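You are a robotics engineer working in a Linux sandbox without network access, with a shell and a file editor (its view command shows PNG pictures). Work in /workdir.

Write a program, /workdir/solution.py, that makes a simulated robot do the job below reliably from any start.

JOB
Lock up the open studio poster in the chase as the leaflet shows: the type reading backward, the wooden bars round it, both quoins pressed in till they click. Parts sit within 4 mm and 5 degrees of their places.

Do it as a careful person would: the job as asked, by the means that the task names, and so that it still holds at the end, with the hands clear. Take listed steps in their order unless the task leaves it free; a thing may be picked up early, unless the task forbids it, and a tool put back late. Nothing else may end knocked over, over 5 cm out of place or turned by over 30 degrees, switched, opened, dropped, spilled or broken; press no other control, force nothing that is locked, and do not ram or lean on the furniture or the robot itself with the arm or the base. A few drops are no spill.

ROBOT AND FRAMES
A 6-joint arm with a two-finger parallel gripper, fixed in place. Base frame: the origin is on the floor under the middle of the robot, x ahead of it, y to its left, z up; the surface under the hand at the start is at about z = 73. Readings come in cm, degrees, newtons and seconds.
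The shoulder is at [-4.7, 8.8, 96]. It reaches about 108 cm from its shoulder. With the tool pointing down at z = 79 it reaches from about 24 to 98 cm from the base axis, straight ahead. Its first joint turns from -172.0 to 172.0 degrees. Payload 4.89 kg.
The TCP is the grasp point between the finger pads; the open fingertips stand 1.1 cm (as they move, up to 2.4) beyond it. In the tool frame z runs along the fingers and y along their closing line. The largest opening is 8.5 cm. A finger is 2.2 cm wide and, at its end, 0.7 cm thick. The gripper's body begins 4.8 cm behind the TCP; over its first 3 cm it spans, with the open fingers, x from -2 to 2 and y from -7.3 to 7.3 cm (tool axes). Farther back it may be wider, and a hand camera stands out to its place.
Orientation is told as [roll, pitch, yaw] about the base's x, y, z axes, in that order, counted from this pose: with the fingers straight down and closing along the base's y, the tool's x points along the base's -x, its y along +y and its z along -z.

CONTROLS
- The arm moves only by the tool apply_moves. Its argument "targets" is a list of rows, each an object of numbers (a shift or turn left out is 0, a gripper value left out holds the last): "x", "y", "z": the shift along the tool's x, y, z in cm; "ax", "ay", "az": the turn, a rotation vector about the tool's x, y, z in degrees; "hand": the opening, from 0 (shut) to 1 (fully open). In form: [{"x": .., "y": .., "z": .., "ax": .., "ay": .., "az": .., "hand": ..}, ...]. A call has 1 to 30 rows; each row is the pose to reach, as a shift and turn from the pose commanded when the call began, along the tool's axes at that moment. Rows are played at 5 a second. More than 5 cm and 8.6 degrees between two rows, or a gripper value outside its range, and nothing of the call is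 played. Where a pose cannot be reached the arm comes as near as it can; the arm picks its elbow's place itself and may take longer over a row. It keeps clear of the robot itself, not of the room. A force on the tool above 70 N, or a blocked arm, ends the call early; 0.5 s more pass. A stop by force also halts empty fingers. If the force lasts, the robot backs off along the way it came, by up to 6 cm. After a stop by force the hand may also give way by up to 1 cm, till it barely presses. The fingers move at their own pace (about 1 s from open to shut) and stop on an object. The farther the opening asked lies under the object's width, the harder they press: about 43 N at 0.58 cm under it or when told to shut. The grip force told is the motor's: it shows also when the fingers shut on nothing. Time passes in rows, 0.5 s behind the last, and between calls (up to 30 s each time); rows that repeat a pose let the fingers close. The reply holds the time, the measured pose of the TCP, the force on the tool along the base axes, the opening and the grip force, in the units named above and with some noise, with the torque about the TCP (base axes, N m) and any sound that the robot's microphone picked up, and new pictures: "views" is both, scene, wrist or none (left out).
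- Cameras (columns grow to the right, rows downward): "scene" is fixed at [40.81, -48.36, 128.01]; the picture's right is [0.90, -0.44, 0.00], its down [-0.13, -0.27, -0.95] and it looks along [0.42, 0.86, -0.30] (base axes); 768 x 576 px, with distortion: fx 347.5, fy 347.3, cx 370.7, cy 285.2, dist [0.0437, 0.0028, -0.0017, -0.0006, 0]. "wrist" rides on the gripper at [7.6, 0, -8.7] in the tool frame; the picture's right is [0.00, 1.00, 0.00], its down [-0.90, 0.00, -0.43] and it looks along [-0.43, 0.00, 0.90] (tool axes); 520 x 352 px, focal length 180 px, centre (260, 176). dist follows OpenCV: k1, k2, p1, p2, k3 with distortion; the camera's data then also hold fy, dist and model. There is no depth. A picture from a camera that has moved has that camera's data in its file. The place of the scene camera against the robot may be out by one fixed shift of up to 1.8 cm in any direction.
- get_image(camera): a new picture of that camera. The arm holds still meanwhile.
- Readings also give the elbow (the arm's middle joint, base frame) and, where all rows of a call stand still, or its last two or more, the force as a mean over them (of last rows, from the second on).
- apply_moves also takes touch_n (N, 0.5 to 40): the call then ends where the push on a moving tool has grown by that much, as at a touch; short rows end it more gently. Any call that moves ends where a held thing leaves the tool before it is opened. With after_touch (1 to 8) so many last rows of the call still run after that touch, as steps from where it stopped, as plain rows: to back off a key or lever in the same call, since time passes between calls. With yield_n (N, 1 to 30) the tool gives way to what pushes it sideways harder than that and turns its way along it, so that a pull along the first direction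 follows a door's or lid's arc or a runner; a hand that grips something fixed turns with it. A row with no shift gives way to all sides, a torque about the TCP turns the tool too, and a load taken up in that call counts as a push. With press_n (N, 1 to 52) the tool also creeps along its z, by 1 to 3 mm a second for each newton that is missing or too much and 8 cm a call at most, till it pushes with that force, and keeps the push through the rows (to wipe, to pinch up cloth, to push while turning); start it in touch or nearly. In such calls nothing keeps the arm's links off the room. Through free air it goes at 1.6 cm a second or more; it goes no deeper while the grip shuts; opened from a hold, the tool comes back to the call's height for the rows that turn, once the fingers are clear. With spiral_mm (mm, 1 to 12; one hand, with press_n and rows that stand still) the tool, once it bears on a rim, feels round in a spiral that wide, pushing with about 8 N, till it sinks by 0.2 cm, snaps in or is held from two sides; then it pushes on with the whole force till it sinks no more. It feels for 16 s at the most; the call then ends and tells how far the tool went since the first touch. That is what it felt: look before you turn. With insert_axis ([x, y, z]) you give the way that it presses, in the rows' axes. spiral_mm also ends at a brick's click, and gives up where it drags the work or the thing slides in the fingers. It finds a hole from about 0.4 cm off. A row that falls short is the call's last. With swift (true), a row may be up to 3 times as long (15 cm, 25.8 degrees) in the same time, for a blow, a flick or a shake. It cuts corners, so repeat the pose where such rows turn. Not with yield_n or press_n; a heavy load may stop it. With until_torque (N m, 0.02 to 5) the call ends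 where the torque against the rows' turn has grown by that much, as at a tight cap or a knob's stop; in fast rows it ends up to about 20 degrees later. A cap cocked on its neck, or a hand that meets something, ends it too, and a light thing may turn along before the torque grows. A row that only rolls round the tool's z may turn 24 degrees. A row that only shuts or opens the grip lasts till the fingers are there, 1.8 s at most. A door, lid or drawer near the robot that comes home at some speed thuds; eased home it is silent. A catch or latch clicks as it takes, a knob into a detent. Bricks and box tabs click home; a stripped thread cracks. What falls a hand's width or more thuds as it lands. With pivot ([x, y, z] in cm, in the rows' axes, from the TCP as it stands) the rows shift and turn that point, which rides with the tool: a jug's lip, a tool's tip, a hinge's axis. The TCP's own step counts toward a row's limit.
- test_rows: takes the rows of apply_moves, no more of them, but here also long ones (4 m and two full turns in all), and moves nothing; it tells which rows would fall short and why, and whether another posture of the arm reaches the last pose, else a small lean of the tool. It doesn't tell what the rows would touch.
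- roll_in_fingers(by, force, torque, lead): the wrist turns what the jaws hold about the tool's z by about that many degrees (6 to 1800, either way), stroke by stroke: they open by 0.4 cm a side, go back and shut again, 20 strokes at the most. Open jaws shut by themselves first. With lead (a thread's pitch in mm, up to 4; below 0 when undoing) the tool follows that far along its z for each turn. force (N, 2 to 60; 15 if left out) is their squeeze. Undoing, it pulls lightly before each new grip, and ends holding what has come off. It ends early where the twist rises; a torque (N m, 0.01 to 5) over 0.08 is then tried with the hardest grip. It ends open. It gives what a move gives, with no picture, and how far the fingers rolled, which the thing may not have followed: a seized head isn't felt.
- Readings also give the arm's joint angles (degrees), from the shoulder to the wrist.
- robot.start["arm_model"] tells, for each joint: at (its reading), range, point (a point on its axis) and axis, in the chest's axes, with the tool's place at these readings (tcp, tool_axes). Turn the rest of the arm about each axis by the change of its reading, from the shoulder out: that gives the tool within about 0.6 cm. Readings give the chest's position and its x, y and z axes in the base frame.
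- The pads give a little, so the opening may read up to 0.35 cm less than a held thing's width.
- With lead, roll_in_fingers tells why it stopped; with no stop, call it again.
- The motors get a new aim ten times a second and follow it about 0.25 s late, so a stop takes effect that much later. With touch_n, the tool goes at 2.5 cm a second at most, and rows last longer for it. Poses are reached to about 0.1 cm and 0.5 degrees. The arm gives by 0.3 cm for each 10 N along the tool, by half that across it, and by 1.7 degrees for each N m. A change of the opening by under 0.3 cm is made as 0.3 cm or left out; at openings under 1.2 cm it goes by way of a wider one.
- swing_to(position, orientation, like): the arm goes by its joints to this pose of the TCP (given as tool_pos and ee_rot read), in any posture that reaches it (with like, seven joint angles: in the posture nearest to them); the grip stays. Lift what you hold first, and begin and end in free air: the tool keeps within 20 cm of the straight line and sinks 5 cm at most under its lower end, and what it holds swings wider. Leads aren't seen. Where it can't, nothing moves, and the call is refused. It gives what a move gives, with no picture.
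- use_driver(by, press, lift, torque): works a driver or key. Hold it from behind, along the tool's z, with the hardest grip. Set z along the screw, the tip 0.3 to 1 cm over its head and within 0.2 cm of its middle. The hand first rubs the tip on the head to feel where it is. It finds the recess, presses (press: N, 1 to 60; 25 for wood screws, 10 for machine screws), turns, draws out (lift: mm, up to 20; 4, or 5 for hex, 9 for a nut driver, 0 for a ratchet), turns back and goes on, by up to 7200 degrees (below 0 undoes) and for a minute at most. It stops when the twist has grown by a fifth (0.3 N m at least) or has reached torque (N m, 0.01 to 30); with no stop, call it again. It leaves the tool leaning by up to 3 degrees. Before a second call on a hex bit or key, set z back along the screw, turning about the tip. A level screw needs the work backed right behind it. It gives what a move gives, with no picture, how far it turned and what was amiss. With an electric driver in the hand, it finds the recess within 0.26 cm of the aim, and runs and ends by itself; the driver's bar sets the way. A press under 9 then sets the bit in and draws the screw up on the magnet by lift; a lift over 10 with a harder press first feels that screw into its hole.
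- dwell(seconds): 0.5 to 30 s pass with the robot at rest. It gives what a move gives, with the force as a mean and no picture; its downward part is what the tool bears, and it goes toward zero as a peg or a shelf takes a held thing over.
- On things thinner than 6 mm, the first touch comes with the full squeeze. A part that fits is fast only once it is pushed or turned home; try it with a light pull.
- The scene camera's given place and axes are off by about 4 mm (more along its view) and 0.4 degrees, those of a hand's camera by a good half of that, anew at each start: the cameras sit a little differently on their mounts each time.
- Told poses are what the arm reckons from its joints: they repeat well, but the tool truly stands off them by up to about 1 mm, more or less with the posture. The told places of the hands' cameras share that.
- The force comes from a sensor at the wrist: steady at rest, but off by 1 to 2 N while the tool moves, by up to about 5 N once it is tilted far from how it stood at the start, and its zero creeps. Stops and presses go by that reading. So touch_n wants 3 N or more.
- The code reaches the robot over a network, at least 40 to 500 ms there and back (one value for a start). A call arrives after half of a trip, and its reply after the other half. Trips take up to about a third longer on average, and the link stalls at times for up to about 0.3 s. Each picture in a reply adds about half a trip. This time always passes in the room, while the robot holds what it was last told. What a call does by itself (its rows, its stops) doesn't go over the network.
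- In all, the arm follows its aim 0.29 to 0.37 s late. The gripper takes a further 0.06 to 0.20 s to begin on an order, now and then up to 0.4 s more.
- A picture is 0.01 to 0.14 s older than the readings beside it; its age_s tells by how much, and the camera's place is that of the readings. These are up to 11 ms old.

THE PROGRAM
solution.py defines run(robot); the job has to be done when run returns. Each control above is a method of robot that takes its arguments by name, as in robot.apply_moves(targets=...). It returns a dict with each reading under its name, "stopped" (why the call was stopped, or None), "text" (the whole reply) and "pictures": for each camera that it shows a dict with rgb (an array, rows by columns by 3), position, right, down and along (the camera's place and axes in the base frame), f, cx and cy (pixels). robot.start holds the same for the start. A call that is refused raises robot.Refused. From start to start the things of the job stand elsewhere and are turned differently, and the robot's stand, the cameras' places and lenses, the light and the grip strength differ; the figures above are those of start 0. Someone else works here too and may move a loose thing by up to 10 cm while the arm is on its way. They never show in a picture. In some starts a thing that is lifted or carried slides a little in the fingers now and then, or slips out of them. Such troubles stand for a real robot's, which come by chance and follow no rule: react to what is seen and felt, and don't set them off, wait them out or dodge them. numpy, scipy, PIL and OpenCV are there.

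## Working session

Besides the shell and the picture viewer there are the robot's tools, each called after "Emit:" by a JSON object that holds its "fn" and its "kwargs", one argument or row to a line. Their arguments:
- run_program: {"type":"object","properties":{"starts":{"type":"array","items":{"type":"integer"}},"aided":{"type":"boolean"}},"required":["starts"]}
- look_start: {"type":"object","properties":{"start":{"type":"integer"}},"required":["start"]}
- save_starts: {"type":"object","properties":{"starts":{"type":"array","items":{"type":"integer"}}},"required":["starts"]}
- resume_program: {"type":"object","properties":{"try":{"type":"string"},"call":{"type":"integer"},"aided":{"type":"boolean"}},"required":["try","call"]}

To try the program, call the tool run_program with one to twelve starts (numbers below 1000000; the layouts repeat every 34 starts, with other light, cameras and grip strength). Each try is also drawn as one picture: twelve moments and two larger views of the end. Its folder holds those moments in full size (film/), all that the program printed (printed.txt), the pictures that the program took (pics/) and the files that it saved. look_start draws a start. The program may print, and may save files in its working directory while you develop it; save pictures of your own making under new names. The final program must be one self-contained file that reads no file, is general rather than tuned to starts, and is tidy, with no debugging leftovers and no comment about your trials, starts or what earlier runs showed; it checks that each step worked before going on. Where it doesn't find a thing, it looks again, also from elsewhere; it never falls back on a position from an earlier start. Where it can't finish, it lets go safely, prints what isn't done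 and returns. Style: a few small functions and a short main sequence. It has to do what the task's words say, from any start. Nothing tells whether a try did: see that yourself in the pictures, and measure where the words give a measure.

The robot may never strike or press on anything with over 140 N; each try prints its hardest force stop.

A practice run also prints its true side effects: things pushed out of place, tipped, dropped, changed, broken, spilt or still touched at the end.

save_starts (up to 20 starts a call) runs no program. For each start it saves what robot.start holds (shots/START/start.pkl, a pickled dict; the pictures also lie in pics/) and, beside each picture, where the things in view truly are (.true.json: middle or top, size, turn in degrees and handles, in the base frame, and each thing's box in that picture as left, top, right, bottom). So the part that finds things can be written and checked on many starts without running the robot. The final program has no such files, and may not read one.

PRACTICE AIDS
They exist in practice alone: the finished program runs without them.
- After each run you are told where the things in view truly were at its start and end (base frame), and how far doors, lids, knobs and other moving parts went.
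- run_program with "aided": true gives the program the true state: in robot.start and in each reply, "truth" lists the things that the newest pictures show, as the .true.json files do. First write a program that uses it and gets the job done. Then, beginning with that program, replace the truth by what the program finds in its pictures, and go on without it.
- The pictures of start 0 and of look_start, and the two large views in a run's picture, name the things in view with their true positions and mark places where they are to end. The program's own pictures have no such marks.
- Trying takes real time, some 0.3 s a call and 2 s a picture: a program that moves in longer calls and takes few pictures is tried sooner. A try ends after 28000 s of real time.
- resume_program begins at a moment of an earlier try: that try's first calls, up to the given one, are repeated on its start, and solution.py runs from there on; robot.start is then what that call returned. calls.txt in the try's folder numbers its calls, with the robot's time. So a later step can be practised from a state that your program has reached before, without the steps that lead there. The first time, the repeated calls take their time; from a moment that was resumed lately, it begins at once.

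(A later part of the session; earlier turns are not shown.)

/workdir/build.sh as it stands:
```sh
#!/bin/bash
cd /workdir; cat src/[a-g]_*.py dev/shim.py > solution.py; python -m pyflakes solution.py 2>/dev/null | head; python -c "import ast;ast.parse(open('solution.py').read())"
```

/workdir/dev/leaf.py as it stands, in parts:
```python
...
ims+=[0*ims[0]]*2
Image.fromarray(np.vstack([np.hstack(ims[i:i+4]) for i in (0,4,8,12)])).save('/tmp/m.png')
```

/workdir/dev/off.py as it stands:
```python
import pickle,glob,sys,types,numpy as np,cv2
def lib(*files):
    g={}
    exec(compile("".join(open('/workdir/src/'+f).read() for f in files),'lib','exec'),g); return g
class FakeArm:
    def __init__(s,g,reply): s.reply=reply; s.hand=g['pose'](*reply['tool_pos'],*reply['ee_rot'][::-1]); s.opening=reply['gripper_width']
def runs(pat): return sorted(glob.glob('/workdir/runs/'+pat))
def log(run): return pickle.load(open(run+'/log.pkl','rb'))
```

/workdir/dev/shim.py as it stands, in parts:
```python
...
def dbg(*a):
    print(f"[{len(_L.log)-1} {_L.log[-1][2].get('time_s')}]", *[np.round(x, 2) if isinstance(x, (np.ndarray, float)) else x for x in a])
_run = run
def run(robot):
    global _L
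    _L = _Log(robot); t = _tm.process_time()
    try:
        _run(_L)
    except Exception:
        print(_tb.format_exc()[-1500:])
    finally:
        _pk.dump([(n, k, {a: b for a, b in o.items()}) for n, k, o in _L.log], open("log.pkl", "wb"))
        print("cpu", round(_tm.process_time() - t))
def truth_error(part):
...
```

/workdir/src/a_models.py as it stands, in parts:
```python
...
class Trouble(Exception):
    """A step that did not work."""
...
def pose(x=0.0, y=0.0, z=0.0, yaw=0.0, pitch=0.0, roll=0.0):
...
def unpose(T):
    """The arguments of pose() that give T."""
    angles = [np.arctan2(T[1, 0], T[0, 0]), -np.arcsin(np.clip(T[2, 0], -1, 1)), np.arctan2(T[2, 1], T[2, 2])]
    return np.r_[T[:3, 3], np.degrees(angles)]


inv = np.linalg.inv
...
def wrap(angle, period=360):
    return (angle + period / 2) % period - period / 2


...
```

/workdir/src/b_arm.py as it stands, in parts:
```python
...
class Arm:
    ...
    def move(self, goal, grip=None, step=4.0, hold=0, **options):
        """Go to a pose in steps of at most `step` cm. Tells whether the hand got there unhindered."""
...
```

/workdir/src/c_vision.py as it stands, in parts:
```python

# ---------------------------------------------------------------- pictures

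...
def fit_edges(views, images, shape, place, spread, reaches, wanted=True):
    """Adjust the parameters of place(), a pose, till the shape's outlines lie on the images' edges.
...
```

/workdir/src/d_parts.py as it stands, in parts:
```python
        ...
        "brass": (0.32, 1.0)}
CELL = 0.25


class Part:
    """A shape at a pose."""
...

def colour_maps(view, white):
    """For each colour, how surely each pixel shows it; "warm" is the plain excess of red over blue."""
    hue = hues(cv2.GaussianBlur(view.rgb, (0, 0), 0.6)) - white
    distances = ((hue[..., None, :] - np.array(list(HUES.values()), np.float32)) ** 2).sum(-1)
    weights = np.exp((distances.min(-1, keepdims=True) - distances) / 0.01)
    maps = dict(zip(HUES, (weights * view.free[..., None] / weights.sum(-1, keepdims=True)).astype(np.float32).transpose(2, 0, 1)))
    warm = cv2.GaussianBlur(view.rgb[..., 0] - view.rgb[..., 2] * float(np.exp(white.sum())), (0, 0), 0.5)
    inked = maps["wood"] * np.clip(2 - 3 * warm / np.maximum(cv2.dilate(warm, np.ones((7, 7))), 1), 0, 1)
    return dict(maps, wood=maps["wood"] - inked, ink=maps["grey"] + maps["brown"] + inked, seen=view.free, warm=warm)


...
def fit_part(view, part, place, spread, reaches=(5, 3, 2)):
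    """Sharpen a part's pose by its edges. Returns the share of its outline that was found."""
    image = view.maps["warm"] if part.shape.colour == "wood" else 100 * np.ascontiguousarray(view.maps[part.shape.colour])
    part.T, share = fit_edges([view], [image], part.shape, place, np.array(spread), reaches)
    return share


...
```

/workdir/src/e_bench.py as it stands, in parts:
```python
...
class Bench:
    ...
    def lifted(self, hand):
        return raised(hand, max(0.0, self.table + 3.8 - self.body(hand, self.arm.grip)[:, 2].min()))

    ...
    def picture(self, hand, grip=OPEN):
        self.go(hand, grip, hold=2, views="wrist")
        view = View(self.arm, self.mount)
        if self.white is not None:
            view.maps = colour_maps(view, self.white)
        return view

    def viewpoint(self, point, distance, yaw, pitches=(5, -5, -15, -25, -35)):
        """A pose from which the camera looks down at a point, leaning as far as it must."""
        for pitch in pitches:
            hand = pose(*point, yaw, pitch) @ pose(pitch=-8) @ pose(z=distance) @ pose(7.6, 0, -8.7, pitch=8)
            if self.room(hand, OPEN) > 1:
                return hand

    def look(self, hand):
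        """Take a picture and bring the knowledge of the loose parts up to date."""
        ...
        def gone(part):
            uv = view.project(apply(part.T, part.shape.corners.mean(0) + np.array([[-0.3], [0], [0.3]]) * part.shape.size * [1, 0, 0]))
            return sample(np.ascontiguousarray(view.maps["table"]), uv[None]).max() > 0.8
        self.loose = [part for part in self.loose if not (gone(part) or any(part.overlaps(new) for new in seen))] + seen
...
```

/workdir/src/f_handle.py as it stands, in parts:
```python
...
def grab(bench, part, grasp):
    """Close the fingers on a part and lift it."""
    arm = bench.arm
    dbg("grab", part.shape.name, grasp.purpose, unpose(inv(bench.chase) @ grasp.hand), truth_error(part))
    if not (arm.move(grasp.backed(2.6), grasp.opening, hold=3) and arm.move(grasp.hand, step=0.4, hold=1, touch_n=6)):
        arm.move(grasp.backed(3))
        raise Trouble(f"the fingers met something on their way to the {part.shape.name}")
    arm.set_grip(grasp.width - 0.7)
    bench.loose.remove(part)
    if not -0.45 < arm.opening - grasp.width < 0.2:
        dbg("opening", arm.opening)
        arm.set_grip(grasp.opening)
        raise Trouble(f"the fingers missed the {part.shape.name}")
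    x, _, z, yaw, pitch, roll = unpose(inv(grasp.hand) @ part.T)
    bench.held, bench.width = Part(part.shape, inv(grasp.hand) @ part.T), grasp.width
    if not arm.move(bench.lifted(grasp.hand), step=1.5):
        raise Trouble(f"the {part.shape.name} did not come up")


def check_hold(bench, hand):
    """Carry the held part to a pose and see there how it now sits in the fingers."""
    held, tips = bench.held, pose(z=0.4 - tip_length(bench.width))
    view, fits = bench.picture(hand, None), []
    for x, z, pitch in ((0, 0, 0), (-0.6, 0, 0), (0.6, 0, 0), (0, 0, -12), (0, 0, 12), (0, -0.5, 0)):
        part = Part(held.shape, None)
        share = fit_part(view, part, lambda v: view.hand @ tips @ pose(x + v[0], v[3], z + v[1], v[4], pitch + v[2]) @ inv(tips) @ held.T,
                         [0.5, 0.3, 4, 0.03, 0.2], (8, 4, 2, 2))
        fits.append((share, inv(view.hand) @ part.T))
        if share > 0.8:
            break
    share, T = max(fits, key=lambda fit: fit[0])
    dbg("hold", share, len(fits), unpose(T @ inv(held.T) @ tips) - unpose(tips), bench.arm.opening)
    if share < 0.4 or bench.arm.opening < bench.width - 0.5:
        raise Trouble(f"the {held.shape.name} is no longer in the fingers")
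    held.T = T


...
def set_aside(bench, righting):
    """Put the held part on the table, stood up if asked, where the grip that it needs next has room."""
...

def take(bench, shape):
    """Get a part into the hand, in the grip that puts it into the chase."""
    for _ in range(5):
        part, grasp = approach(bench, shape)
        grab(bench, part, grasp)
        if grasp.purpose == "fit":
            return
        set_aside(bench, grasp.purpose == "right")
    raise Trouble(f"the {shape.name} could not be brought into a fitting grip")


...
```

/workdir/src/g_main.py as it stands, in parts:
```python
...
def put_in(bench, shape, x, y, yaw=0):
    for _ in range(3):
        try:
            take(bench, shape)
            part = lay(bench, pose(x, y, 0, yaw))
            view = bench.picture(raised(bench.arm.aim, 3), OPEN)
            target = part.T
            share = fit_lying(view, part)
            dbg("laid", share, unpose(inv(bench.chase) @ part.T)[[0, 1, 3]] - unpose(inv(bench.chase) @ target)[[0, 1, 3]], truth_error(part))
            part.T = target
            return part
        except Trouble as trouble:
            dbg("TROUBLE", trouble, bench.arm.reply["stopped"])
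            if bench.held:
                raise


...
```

```bash
cd /workdir; head -32 runs/009_start0/printed.txt | cut -c1-170; cat > dev/calls.py <<'E'
from off import *
L=log(sys.argv[1]); a,b=int(sys.argv[2]),int(sys.argv[3])
for i in range(a,min(b+1,len(L))):
    n,k,o=L[i]; print(i,o['time_s'],len(k.get('targets',[])),{x:y for x,y in k.items() if x!='targets'},o['tool_pos'],o['ee_rot'],'F',o['force'],'w',o['gripper_width'],o['grasp_force'],o['stopped'] or '',[l for l in o['text'].split('\n') if 'sound' in l or 'hear' in l])
E
python dev/calls.py runs/009_start0 128 133
```

```text
[13 34.3] chase [ 56.95  35.05  73.68 -45.07  -0.     0.  ] 0.71 [ 0.05  0.04 -0.17  0.02 -0.09 -0.08]
[14 39.0] leaflet [ 0.  23.  -0.6  0.  -0.   0. ] 0.81
[22 62.5] survey 19 ['D', 'E', 'I', 'N', 'O', 'O', 'P', 'S', 'T', 'U', 'fur', 'fur', 'quo', 'quo', 'r', 'r', 'reg', 'sid', 'sid']
[23 66.2] grab furniture bar fit [ 25.08 -14.58   2.82  -8.27  -0.     0.  ] T(-0.14 0.00 0.3 tilt 0 z 73.0)
[28 77.2] hold 1.0 1 [-0.29  0.02 -0.81 -0.12  0.17  0.  ] 2.01
[30 82.0] lay 0.03 False [-0.04 -0.06  0.08 -0.05  0.13  0.1 ] [-0.4, 0.7, -0.1]
[33 86.5] laid 0.63 [ 2.4000e-01  6.0000e-02 -3.5989e+02] T(-0.14 -0.01 -0.0 tilt 0 z 73.6)
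[34 89.3] grab star fit [-18.63 -12.91   2.68   4.03  -0.     0.  ] T(-0.05 -0.02 0.0 tilt 0 z 73.0)
[39 99.7] hold 0.81 6 [ 0.18 -0.01 -0.28 -0.06  1.7  -0.  ] 5.02
[41 104.5] lay 0.12 False [ 0.01 -0.03  0.19  0.    0.   -0.  ] [-0.7, 0.2, 3.4]
[44 109.0] laid 0.95 [-1.000e-01  2.000e-02 -3.595e+02] T(-0.02 0.02 0.6 tilt 0 z 73.6)
[45 112.8] grab letter N fit [-52.44  17.66   2.68  85.67  -0.     0.  ] T(-0.01 -0.04 0.4 tilt 0 z 73.0)
[50 124.6] hold 0.68 6 [ 0.03  0.   -0.02  0.32  0.38  0.  ] 5.02
[52 129.1] lay 0.39 False [ 0.01  0.09  0.41 -0.11  0.18 -0.  ] [-0.9, -0.6, 3.3]
[55 133.5] laid 0.55 [0.05 0.05 0.19] T(-0.01 -0.02 -0.1 tilt 0 z 73.6)
[56 136.1] grab letter E fit [  1.88 -16.42   2.68 -23.68  -0.     0.  ] T(-0.05 -0.02 -0.3 tilt 0 z 73.0)
[61 146.4] hold 0.62 6 [ 0.    0.02 -0.15  0.34  0.1   0.  ] 5.02
[63 151.1] lay 0.24 False [0.   0.02 0.3  0.21 0.2  0.1 ] [-0.2, 0.1, 1.3]
[66 155.6] laid 0.37 [-0.07  0.02 -0.73] T(-0.10 0.02 0.8 tilt 0 z 73.6)
[67 157.7] grab letter P fit [-10.    14.99   2.68  27.31  -0.     0.  ] T(-0.10 -0.01 -0.2 tilt 0 z 73.0)
[72 170.9] hold 0.79 6 [-0.04  0.    0.01 -0.12  0.88  0.  ] 5.02
[74 175.4] lay 0.42 False [-0.    0.01  0.45 -0.05 -0.08 -0.1 ] [-0.2, 0.6, 1.0]
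[77 180.1] laid 0.72 [-0.07 -0.02 -0.34] T(0.02 -0.04 0.4 tilt 0 z 73.6)
[78 184.2] grab letter O fit [-27.3   17.8    2.68  70.99  -0.     0.  ] T(-0.06 -0.05 0.1 tilt 0 z 73.0)
[83 195.3] hold 0.74 6 [ 0.02  0.02 -0.08  0.09  0.3   0.  ] 5.02
[85 199.9] lay 0.3 False [ 0.   -0.01  0.36 -0.14  0.2  -0.1 ] [0.2, 0.0, 3.4]
[88 204.4] laid 0.51 [ 0.   -0.02 -0.16] T(-0.03 0.01 0.2 tilt 0 z 73.6)
[89 208.3] grab star fit [-40.99  15.18   2.68  15.96  -0.     0.  ] T(-0.05 0.01 0.1 tilt 0 z 73.0)
[94 220.9] hold 0.94 1 [ 0.07  0.01 -0.08  0.09  1.1  -0.  ] 5.02
[96 225.5] lay 0.33 False [-0.02 -0.09  0.38  0.26 -0.2   0.2 ] [0.0, 0.9, 0.7]
[99 229.9] laid 0.74 [ 0.05  0.06 -0.04] T(-0.05 0.03 0.1 tilt 0 z 73.6)
[102 235.9] push -10.2 3.79 0 False [-0.02  0.05 -0.01] [-0.3, 0.6, 0.1]
128 291.4 11 {'views': 'wrist'} [36.24, 59.61, 83.42] [0.0, 0.2, 85.0] F [0.0, 0.1, 0.3] w 8.51 0.0  []
129 293.6 5 {} [36.22, 59.79, 79.0] [0.0, 0.1, 85.5] F [0.1, 1.4, 0.3] w 6.44 0.0  []
130 296.0 8 {'touch_n': 6} [36.27, 59.82, 76.38] [0.0, 0.1, 85.5] F [-0.1, 0.5, 0.6] w 6.44 0.0  []
131 298.0 3 {} [36.27, 59.82, 76.4] [0.0, 0.1, 85.5] F [0.1, 0.7, 0.7] w 5.02 41.7  []
132 299.7 3 {} [36.24, 59.79, 80.16] [0.0, 0.1, 85.5] F [-0.3, 0.3, 0.2] w 4.32 0.0 stopped in row 3: the held thing left the tool; the commanded pose is now the measured one []
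```

View /workdir/runs/009_start0/film.png

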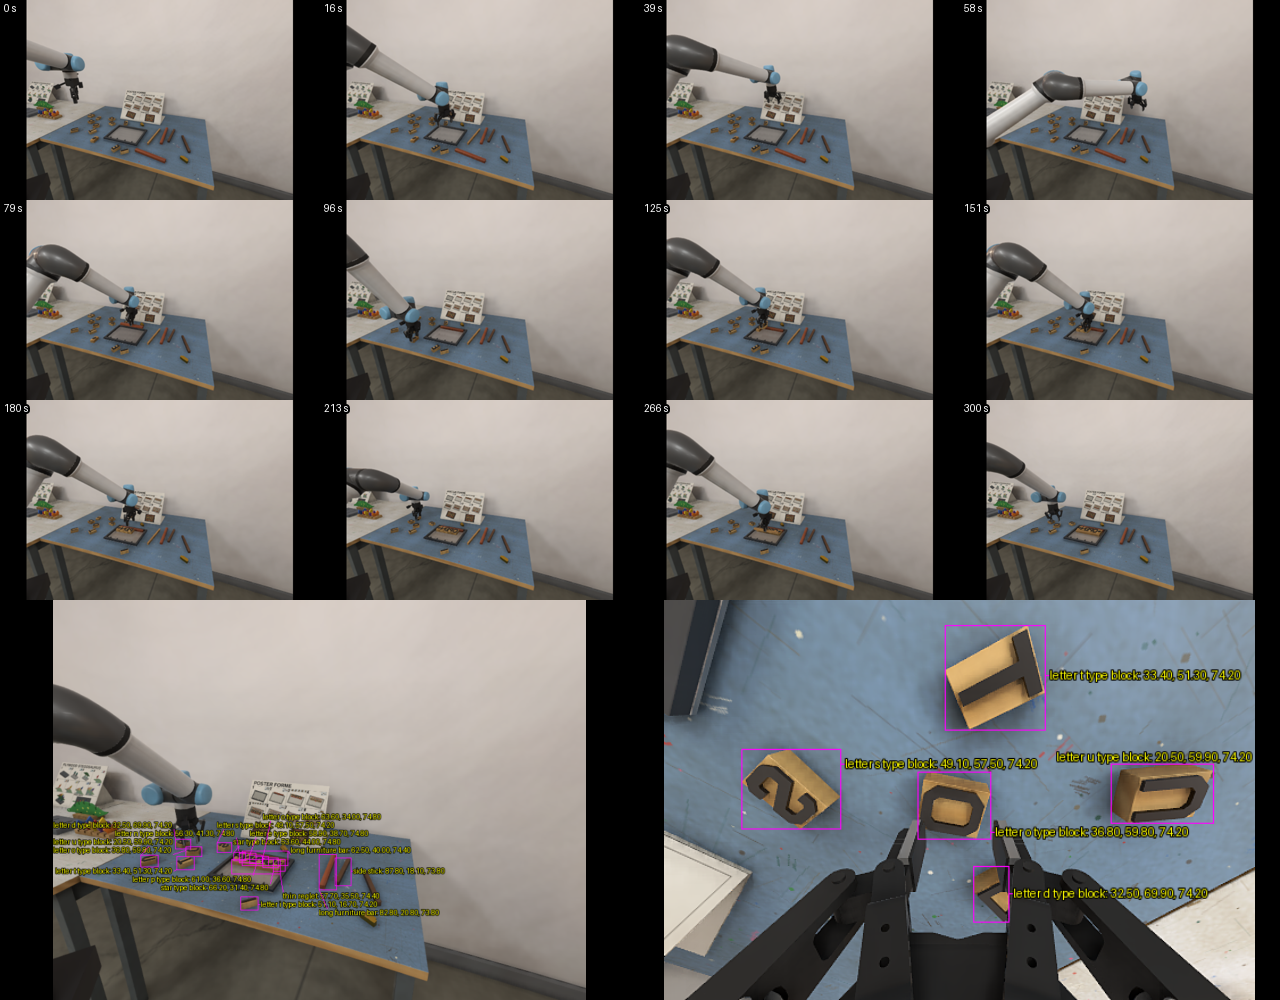

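```bash
cd /workdir; python - <<'E'
s=open('src/d_parts.py').read()
s=s.replace('''CELL = 0.25
''','''CONTRASTS = {"wood": (1, 0, -1), "red": (1, -1.5, 0.5), "brown": (1.6, -2.2, 0.6), "brass": (0, 1, -1)}
CELL = 0.25
''')
s=s.replace('''def colour_maps(view, white):
    """For each colour, how surely each pixel shows it; "warm" is the plain excess of red over blue."""''','''def contrast(view, colour):
    """An image in which things of a colour are brighter than what is likely to lie round them."""
    balance = np.exp([-view.white[0], 0, view.white[1]])
    return cv2.GaussianBlur(view.rgb @ (balance * CONTRASTS[colour]).astype(np.float32), (0, 0), 0.5)


def colour_maps(view):
    """For each colour, how surely each pixel shows it."""''')
s=s.replace("0.6)) - white","0.6)) - view.white")
s=s.replace("    warm = cv2.GaussianBlur(view.rgb[..., 0] - view.rgb[..., 2] * float(np.exp(white.sum())), (0, 0), 0.5)\n",'    warm = contrast(view, "wood")\n')
s=s.replace("seen=view.free, warm=warm)","seen=view.free)")
s=s.replace('''    image = view.maps["warm"] if part.shape.colour == "wood" else 100 * np.ascontiguousarray(view.maps[part.shape.colour])
    part.T, share = fit_edges([view], [image], ''','''    part.T, share = fit_edges([view], [contrast(view, part.shape.colour)], ''')
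s=s.replace("view.free[..., None] / weights.sum(-1, keepdims=True)).astype(np.float32).transpose(2, 0, 1)))","view.free[..., None] / weights.sum(-1, keepdims=True)).astype(np.float32).transpose(2, 0, 1).copy()))")
open('src/d_parts.py','w').write(s)
s=open('src/e_bench.py').read()
s=s.replace('''            view.maps = colour_maps(view, self.white)''','''            view.white = self.white
            view.maps = colour_maps(view)''')
s=s.replace('np.ascontiguousarray(view.maps["table"])','view.maps["table"]')
open('src/e_bench.py','w').write(s)
s=open('src/f_handle.py').read()
a=s.index("    view, fits = bench.picture(hand, None), []"); b=s.index("    if share < 0.4 or")
s=s[:a]+'''    view = bench.picture(hand, None)

    def fit(x, z, pitch, freedom):
        part = Part(held.shape, None)
        share = fit_part(view, part, lambda v: view.hand @ tips @ pose(x + v[0], v[3], z + freedom * v[1], v[4], pitch + freedom * v[2])
                         @ inv(tips) @ held.T, [0.5, 0.3, 4, 0.03, 0.2], (8, 4, 2, 2))
        return share - 0.06 * freedom, inv(view.hand) @ part.T
    fits = [fit(0, 0, 0, 0)] + [fit(*start, 1) for start in ((0, 0, 0), (-0.6, 0, 0), (0.6, 0, 0), (0, 0, -12), (0, 0, 12), (0, -0.5, 0))]
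    share, T = max(fits, key=lambda fit: fit[0])
    dbg("hold", [round(float(f[0]), 2) for f in fits[:2]], share, (unpose(inv(tips) @ T @ inv(held.T) @ tips))[:5], (unpose(inv(tips) @ fits[1][1] @ inv(held.T) @ tips))[[0, 2, 4]], bench.arm.opening)
'''+s[b:]
s=s.replace("    x, _, z, yaw, pitch, roll = unpose(inv(grasp.hand) @ part.T)\n","")
s=s.replace('''def take(bench, shape):''','''def recover(bench):
    """After a mishap, get the hand empty and see where things now lie."""
    arm = bench.arm
    if bench.held:
        arm.move(arm.aim, hold=2)
        if arm.opening > bench.width - 0.5:
            set_aside(bench, False)
        bench.held = None
    arm.move(bench.lifted(arm.aim))
    hand = bench.viewpoint(np.r_[arm.aim[:2, 3], bench.table], 22, unpose(arm.aim)[3])
    if hand is not None:
        bench.look(hand)


def take(bench, shape):''')
open('src/f_handle.py','w').write(s)
s=open('src/g_main.py').read()
s=s.replace('''            if bench.held:
                raise
''','''            recover(bench)
    raise Trouble(f"the {shape.name} could not be put in")
''')
s=s.replace("unpose(inv(bench.chase) @ part.T)[[0, 1, 3]] - unpose(inv(bench.chase) @ target)[[0, 1, 3]]","wrap(unpose(inv(bench.chase) @ part.T)[[0, 1, 3]] - unpose(inv(bench.chase) @ target)[[0, 1, 3]])")
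open('src/g_main.py','w').write(s)
s=open('dev/shim.py').read()
s=s.replace('''    print(f"[{len(_L.log)-1} {_L.log[-1][2].get('time_s')}]", *[np.round(x, 2) if isinstance(x, (np.ndarray, float)) else x for x in a])''','''    with np.printoptions(suppress=True, linewidth=200):
        print(f"[{len(_L.log)-1}]", *[np.round(x, 2) if isinstance(x, (np.ndarray, float)) else x for x in a], file=_OUT, flush=True)''')
s=s.replace("    global _L\n","    global _L, _OUT\n    _OUT = open('dbg.txt', 'w')\n")
s=s.replace("print(_tb.format_exc()[-1500:])","print(_tb.format_exc()[-500:]); _OUT.write(_tb.format_exc())")
s=s.replace('''        print("cpu"''','''        _OUT.close(); print("cpu"''')
open('dev/shim.py','w').write(s)
E
./build.sh
```

```text
(no output)
```

Emit:
{"fn": "run_program", "kwargs": {
  "starts": [0],
  "aided": true
}}

```text
start 0: the program ran to its end; ended at 675 s after 314 calls; force stops 0; side effects: none; picture: runs/010_start0/film.png
truly, at the start (base frame, cm): long furniture bar middle [64.2, 7.0, 73.8], turned 127.0 degrees; star type block middle [34.6, 39.1, 74.2], turned -41.0 degrees; letter o type block middle [36.3, 59.8, 74.2], turned -94.0 degrees; letter p type block middle [60.4, 52.7, 74.2], turned 162.0 degrees; letter e type block middle [46.6, 22.1, 74.2], turned -69.0 degrees; letter n type block middle [32.4, 84.6, 74.2], turned 41.0 degrees; star type block middle [38.7, 74.8, 74.2], turned -29.0 degrees; thin reglet middle [75.4, 23.3, 73.8], turned -143.0 degrees; letter s type block middle [49.1, 57.5, 74.2], turned 32.0 degrees; letter t type block middle [33.4, 51.3, 74.2], turned 110.0 degrees; letter u type block middle [20.5, 59.9, 74.2], turned -88.0 degrees; letter d type block middle [32.5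, 69.9, 74.2], turned 32.0 degrees; letter i type block middle [51.1, 16.7, 74.2], turned 84.0 degrees; letter o type block middle [50.2, 66.9, 74.2], turned -154.0 degrees; long furniture bar middle [82.8, 20.8, 73.8], turned 47.0 degrees; side stick middle [87.8, 18.1, 73.8], turned 40.0 degrees
truly, at the end (base frame, cm): long furniture bar middle [62.1, 40.4, 74.4], turned 135.0 degrees; star type block middle [53.4, 44.2, 74.8], turned -45.0 degrees; letter o type block middle [49.4, 39.4, 74.8], turned 135.0 degrees; letter p type block middle [60.8, 36.8, 74.8], turned -45.0 degrees; letter e type block middle [58.7, 38.9, 74.8], turned -45.0 degrees; letter n type block middle [56.1, 41.5, 74.8], turned -45.0 degrees; star type block middle [66.0, 31.6, 74.8], turned -45.0 degrees; thin reglet middle [57.5, 35.7, 74.4], turned 135.0 degrees; letter s type block middle [61.4, 27.4, 74.8], turned -45.0 degrees; letter t type block middle [59.0, 29.8, 74.8], turned -45.0 degrees; letter u type block middle [56.3, 32.5, 74.8], turned -45.0 degrees; letter d type block middle [53.6, 35.2, 74.8], turned -45.0 degrees; letter i type block middle [51.5, 37.3, 74.8], turned -45.0 degrees; letter o type block middle [63.4, 34.2, 74.8], turned 135.0 degrees; long furniture bar middle [52.8, 31.1, 74.4], turned -45.0 degrees; side stick middle [48.8, 43.0, 74.4], turned -135.0 degrees
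Traceback (most recent call last):
  File "solution.py", line 1002, in run
    _run(_L)
    ~~~~^^^^
  File "solution.py", line 978, in run
    put_in(bench, STICK, HALF_X - 0.95, 0, 90)
    ~~~~~~^^^^^^^^^^^^^^^^^^^^^^^^^^^^^^^^^^^^
  File "solution.py", line 949, in put_in
    raise Trouble(f"the {shape.name} could not be put in")
<run_path>.Trouble: the side stick could not be put in

cpu 16
```

```bash
cd /workdir; cat $(ls -d runs/*_start0 | tail -1)/dbg.txt | cut -c1-170 | grep -v -e "grab letter" -e "grab star" | tail -n +4
```

```text
[23] grab furniture bar fit [ 24.93 -14.66   2.82  -8.5   -0.     0.  ] T(0.02 -0.04 0.6 tilt 0 z 73.0)
[26] TROUBLE the fingers met something on their way to the furniture bar None
[29] grab furniture bar fit [ 31.93 -18.35   2.82  -8.75  -0.     0.  ] T(-0.01 -0.08 -0.2 tilt 0 z 73.0)
[34] hold [1.0, 0.94] 1.0 [-0.06  0.01 -0.    0.08 -0.  ] [-0.05  0.03 -0.09] 2.01
[36] lay 0.27 False [-0.03  0.01  0.26 -0.05 -0.2  -0.2 ] [0.3, 0.4, 0.4]
[39] laid 0.97 [ 0.06 -0.01 -0.2 ] T(0.03 -0.09 0.3 tilt 0 z 73.6)
[45] hold [0.78, 0.77] 0.78 [-0.04  0.02  0.    0.12  0.  ] [ 0.09 -0.19  1.36] 5.02
[47] lay 0.39 False [ 0.04 -0.03  0.42 -0.02 -0.1  -0.3 ] [-0.3, 0.2, 1.0]
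[50] laid 0.9 [ 0.02  0.02 -0.1 ] T(-0.00 0.01 0.2 tilt 0 z 73.6)
[56] hold [0.63, 0.56] 0.63 [-0.  -0.   0.   0.2 -0. ] [-0.03  0.04  0.69] 5.02
[58] lay 0.39 False [-0.02  0.01  0.44  0.06  0.1  -0.2 ] [-0.1, 0.2, 1.2]
[61] laid 0.53 [-0.05  0.02 -0.05] T(-0.03 0.03 0.1 tilt 0 z 73.6)
[67] hold [0.61, 0.55] 0.61 [-0.06  0.01  0.    0.01 -0.  ] [ 0.01 -0.12 -0.12] 5.02
[69] lay 0.39 False [-0.02 -0.03  0.45 -0.12  0.2   0.1 ] [-0.6, 0.7, 0.6]
[72] laid 0.37 [ 0.32 -0.03  0.02] T(-0.25 0.23 0.0 tilt 0 z 73.6)
[78] hold [0.75, 0.68] 0.75 [ 0.01 -0.   -0.   -0.46 -0.  ] [-0.02  0.05  0.26] 5.02
[80] lay 0.39 False [-0.    0.06  0.42  0.01  0.   -0.  ] [-0.6, 1.3, 1.7]
[83] laid 0.7 [-0.02  0.03  0.41] T(0.04 -0.04 0.7 tilt 0 z 73.6)
[89] hold [0.75, 0.69] 0.75 [ 0.02  0.01 -0.    0.09 -0.  ] [ 0.03 -0.02  0.53] 5.02
[91] lay 0.39 False [ 0.01 -0.01  0.43  0.16 -0.2  -0.1 ] [0.3, -0.5, 0.7]
[94] laid 0.5 [-0.01 -0.06  0.04] T(0.00 0.03 0.0 tilt 0 z 73.6)
[100] hold [0.86, 0.88] 0.88 [ 0.04 -0.   -0.17  0.01  0.78] [ 0.04 -0.17  0.78] 5.02
[102] lay 0.24 False [ 0.03 -0.    0.3   0.08 -0.18 -0.3 ] [0.4, 0.1, 0.1]
[105] laid 0.74 [ 0.01 -0.03 -0.5 ] T(-0.06 0.05 0.6 tilt 0 z 73.6)
[108] push -10.2 3.79 0 False [-0.01  0.05 -0.01] [-0.1, 0.4, 0.5]
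[114] push 10.6 3.79 180 False [-0.01 -0.04  0.01] [-0.3, -0.2, 0.4]
[117] grab reglet fit [21.38  4.73  2.43 82.31 -0.    0.  ] T(-0.00 0.05 -0.2 tilt 0 z 73.0)
[122] hold [1.0, 0.94] 1.0 [ 0.01 -0.    0.   -0.11  0.  ] [-0.01 -0.1   0.11] 1.19
[124] lay 0.03 False [ 0.01 -0.02  0.05  0.26  0.1  -0.1 ] [0.3, 0.5, 0.7]
[128] laid 0.99 [ 0.02 -0.   -0.09] T(-0.05 -0.04 0.2 tilt 0 z 73.6)
[132] push 0 0.38 90 False [-0.1   0.03  0.  ] [-3.4, -3.7, 1.5]
[140] hold [0.74, 0.68] 0.74 [ 0.04  0.01 -0.    0.03 -0.  ] [ 0.06 -0.04  0.33] 5.02
[142] lay 0.54 False [-0.06  0.02  0.48 -0.    0.2   0.  ] [-0.5, 0.7, -0.5]
[145] laid 0.67 [-0.01  0.04 -0.09] T(-0.01 -0.01 0.2 tilt 0 z 73.6)
[151] hold [0.92, 0.89] 0.92 [-0.09  0.05  0.   -0.15  0.  ] [ 0.1  -0.27  0.18] 5.02
[153] lay 0.54 False [-0.01 -0.04  0.53 -0.18 -0.2  -0.2 ] [-0.3, 1.0, 0.3]
[156] laid 0.67 [ 0.03 -0.1  -0.71] T(0.05 0.02 0.8 tilt 0 z 73.6)
[162] hold [0.45, 0.63] 0.63 [ 0.05  0.02 -0.6   0.29  1.06] [ 0.05 -0.6   1.06] 5.02
[164] lay 0.03 False [ 0.03  0.08 -0.01  0.06  0.16  0.2 ] [-0.6, 1.1, 0.8]
[167] laid 0.48 [ 0.02  0.07 -1.01] T(-0.09 0.04 1.1 tilt 0 z 73.6)
[172] TROUBLE the letter U did not come up stopped in row 3: the held thing left the tool; the commanded pose is now the measured one
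[181] hold [0.73, 0.66] 0.73 [-0.01 -0.02  0.    0.01 -0.  ] [ 0.01 -0.02  0.49] 5.02
[183] lay 0.54 False [ 0.02 -0.02  0.63 -0.22 -0.2  -0.1 ] [-0.3, 0.3, 0.4]
[186] laid 0.7 [ 0.02 -0.06 -0.59] T(0.06 -0.02 -0.3 tilt 0 z 73.6)
[192] hold [0.94, 0.88] 0.94 [-0.02 -0.    0.   -0.07  0.  ] [ 0.02 -0.07 -0.72] 5.02
[194] lay 0.54 False [-0.   -0.03  0.55  0.2  -0.2   0.1 ] [-0.8, 1.0, 0.4]
[197] laid 0.62 [ 0.03 -0.06 -0.42] T(-0.05 -0.02 0.5 tilt 0 z 73.6)
[203] hold [0.79, 0.77] 0.79 [-0.07  0.    0.    0.26  0.  ] [ 0.01 -0.14  1.04] 5.02
[205] lay 0.54 False [-0.05  0.03  0.52  0.23  0.1   0.1 ] [-0.5, 1.1, 0.7]
[208] laid 0.56 [0.04 0.04 0.31] T(-0.08 -0.02 -0.2 tilt 0 z 73.6)
[211] push -10.2 -2.29 0 False [ 0.02 -0.03  0.  ] [-0.7, 0.9, -0.1]
[217] push 10.6 -2.29 180 False [-0.04  0.04  0.03] [0.2, -0.3, 0.5]
[220] grab furniture bar fit [28.37  8.21  2.82 91.83 -0.    0.  ] T(0.00 0.04 0.2 tilt 0 z 73.0)
[225] hold [1.0, 0.94] 1.0 [-0.02  0.    0.   -0.06 -0.  ] [ 0.01  0.18 -0.46] 2.01
[227] lay 1.35 False [ 0.    0.06  1.37 -0.29 -0.2   0.  ] [0.1, 0.7, 0.1]
[230] laid 0.95 [-0.02  0.02 -0.52] T(0.03 -0.02 -0.4 tilt 0 z 73.6)
[234] push 0 -6.62 90 False [-0.1  -0.02  0.  ] [-2.6, -2.3, 0.5]
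[237] grab side stick fit [33.3   3.65  2.84 85.2  -0.    0.  ] T(-0.07 -0.01 -0.1 tilt 0 z 73.0)
[242] hold [0.0, -0.06] 0.36 [-0.06  0.04 -0.38 -0.04 -0.01] [0. 0. 0.] 1.58
[242] TROUBLE the side stick is no longer in the fingers None
[243] aside [-41.3   15.     2.96  -0.    -0.     0.  ]
[251] grab side stick fit [ -28.96   14.96    2.84 -179.92   -0.      0.  ] T(-0.03 -0.08 -0.0 tilt 0 z 73.0)
[256] hold [0.47, 0.41] 0.47 [-0.02  0.01  0.   -0.03 -0.  ] [-0.07  0.02 -3.63] 1.58
[258] lay 0.66 False [-0.01 -0.    0.6   0.04  0.1   0.1 ] [0.3, 0.6, 0.1]
[261] laid 0.57 [-0.03  0.23 -0.11] T(-0.20 -0.24 0.2 tilt 0 z 73.6)
[264] push 10.2 4.03 180 False [-0.1  -0.05  0.01] [2.4, -2.7, -0.7]
[270] push 10.2 -2.17 180 False [-0.11  0.04  0.01] [2.8, -2.1, -0.1]
[273] grab side stick fit [ 47.15  -2.28   2.84 111.17  -0.     0.  ] 
[278] hold [0.0, -0.06] 0.0 [0. 0. 0. 0. 0.] [0. 0. 0.] 1.58
[278] TROUBLE the side stick is no longer in the fingers None
[279] aside [19.7  -8.    2.96 -0.   -0.    0.  ]
[287] grab side stick fit [19.74 -7.94  2.84  0.19 -0.    0.  ] 
[292] hold [0.0, -0.06] 0.0 [ 0.  0.  0.  0. -0.] [ 0.  0. -0.] 1.58
[292] TROUBLE the side stick is no longer in the fingers None
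[293] aside [-18.7    1.     2.96 180.    -0.     0.  ]
[301] grab side stick fit [-18.66   0.92   2.84 179.96  -0.     0.  ] 
[306] hold [0.0, -0.06] 0.0 [-0. -0. -0.  0.  0.] [-0. -0.  0.] 1.58
[306] TROUBLE the side stick is no longer in the fingers None
[307] aside [17.7   8.    2.96 -0.   -0.    0.  ]
Traceback (most recent call last):
  File "solution.py", line 1002, in run
    _run(_L)
    ~~~~^^^^
  File "solution.py", line 978, in run
    put_in(bench, STICK, HALF_X - 0.95, 0, 90)
    ~~~~~~^^^^^^^^^^^^^^^^^^^^^^^^^^^^^^^^^^^^
  File "solution.py", line 949, in put_in
    raise Trouble(f"the {shape.name} could not be put in")
<run_path>.Trouble: the side stick could not be put in
```

```bash
cd /workdir; python dev/calls.py runs/010_start0 23 28; cat > dev/pic.py <<'E'
from off import *
from PIL import Image
L=log(sys.argv[1]); cols=int(sys.argv[2]); sc=float(sys.argv[3]); ims=[]
for i in map(int,sys.argv[4:]):
    while 'wrist' not in L[i][2].get('pictures',{}): i-=1
    im=cv2.resize(L[i][2]['pictures']['wrist']['rgb'],None,fx=sc,fy=sc,interpolation=cv2.INTER_CUBIC); cv2.putText(im,str(i),(3,15),0,.5,(255,255,0)); ims.append(im)
while len(ims)%cols: ims.append(0*ims[0])
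Image.fromarray(np.vstack([np.hstack(ims[i:i+cols]) for i in range(0,len(ims),cols)])).save('/tmp/m.png')
E
python dev/pic.py runs/010_start0 3 1 23 28 72 162 225 242 256 261 278
```

```text
23 67.0 13 {'views': 'wrist'} [64.18, 7.01, 83.48] [-0.1, 0.0, -53.6] F [0.4, 0.8, 0.0] w 8.51 0.0  []
24 69.2 5 {} [64.12, 7.03, 79.11] [-0.1, 0.0, -53.5] F [0.2, -0.2, 1.0] w 3.4 0.0  []
25 71.4 8 {'touch_n': 6} [64.15, 7.04, 76.97] [-0.1, 0.0, -53.5] F [0.4, 0.1, 1.4] w 3.4 0.0 stopped in row 8: the force on the tool changed by as much as was asked; the commanded pose now lies on the row's line, as far along as the tool got []
26 72.4 1 {} [64.12, 7.05, 79.5] [0.0, -0.1, -53.5] F [-0.5, 0.6, 0.0] w 3.4 0.0  []
27 73.5 1 {} [64.12, 7.05, 79.49] [-0.1, 0.0, -53.5] F [-0.5, 0.6, 0.1] w 3.4 0.1  []
28 75.3 5 {'views': 'wrist'} [68.25, 1.53, 86.77] [0.1, 4.9, -53.5] F [-0.9, 0.8, 0.4] w 8.48 0.0  []
```

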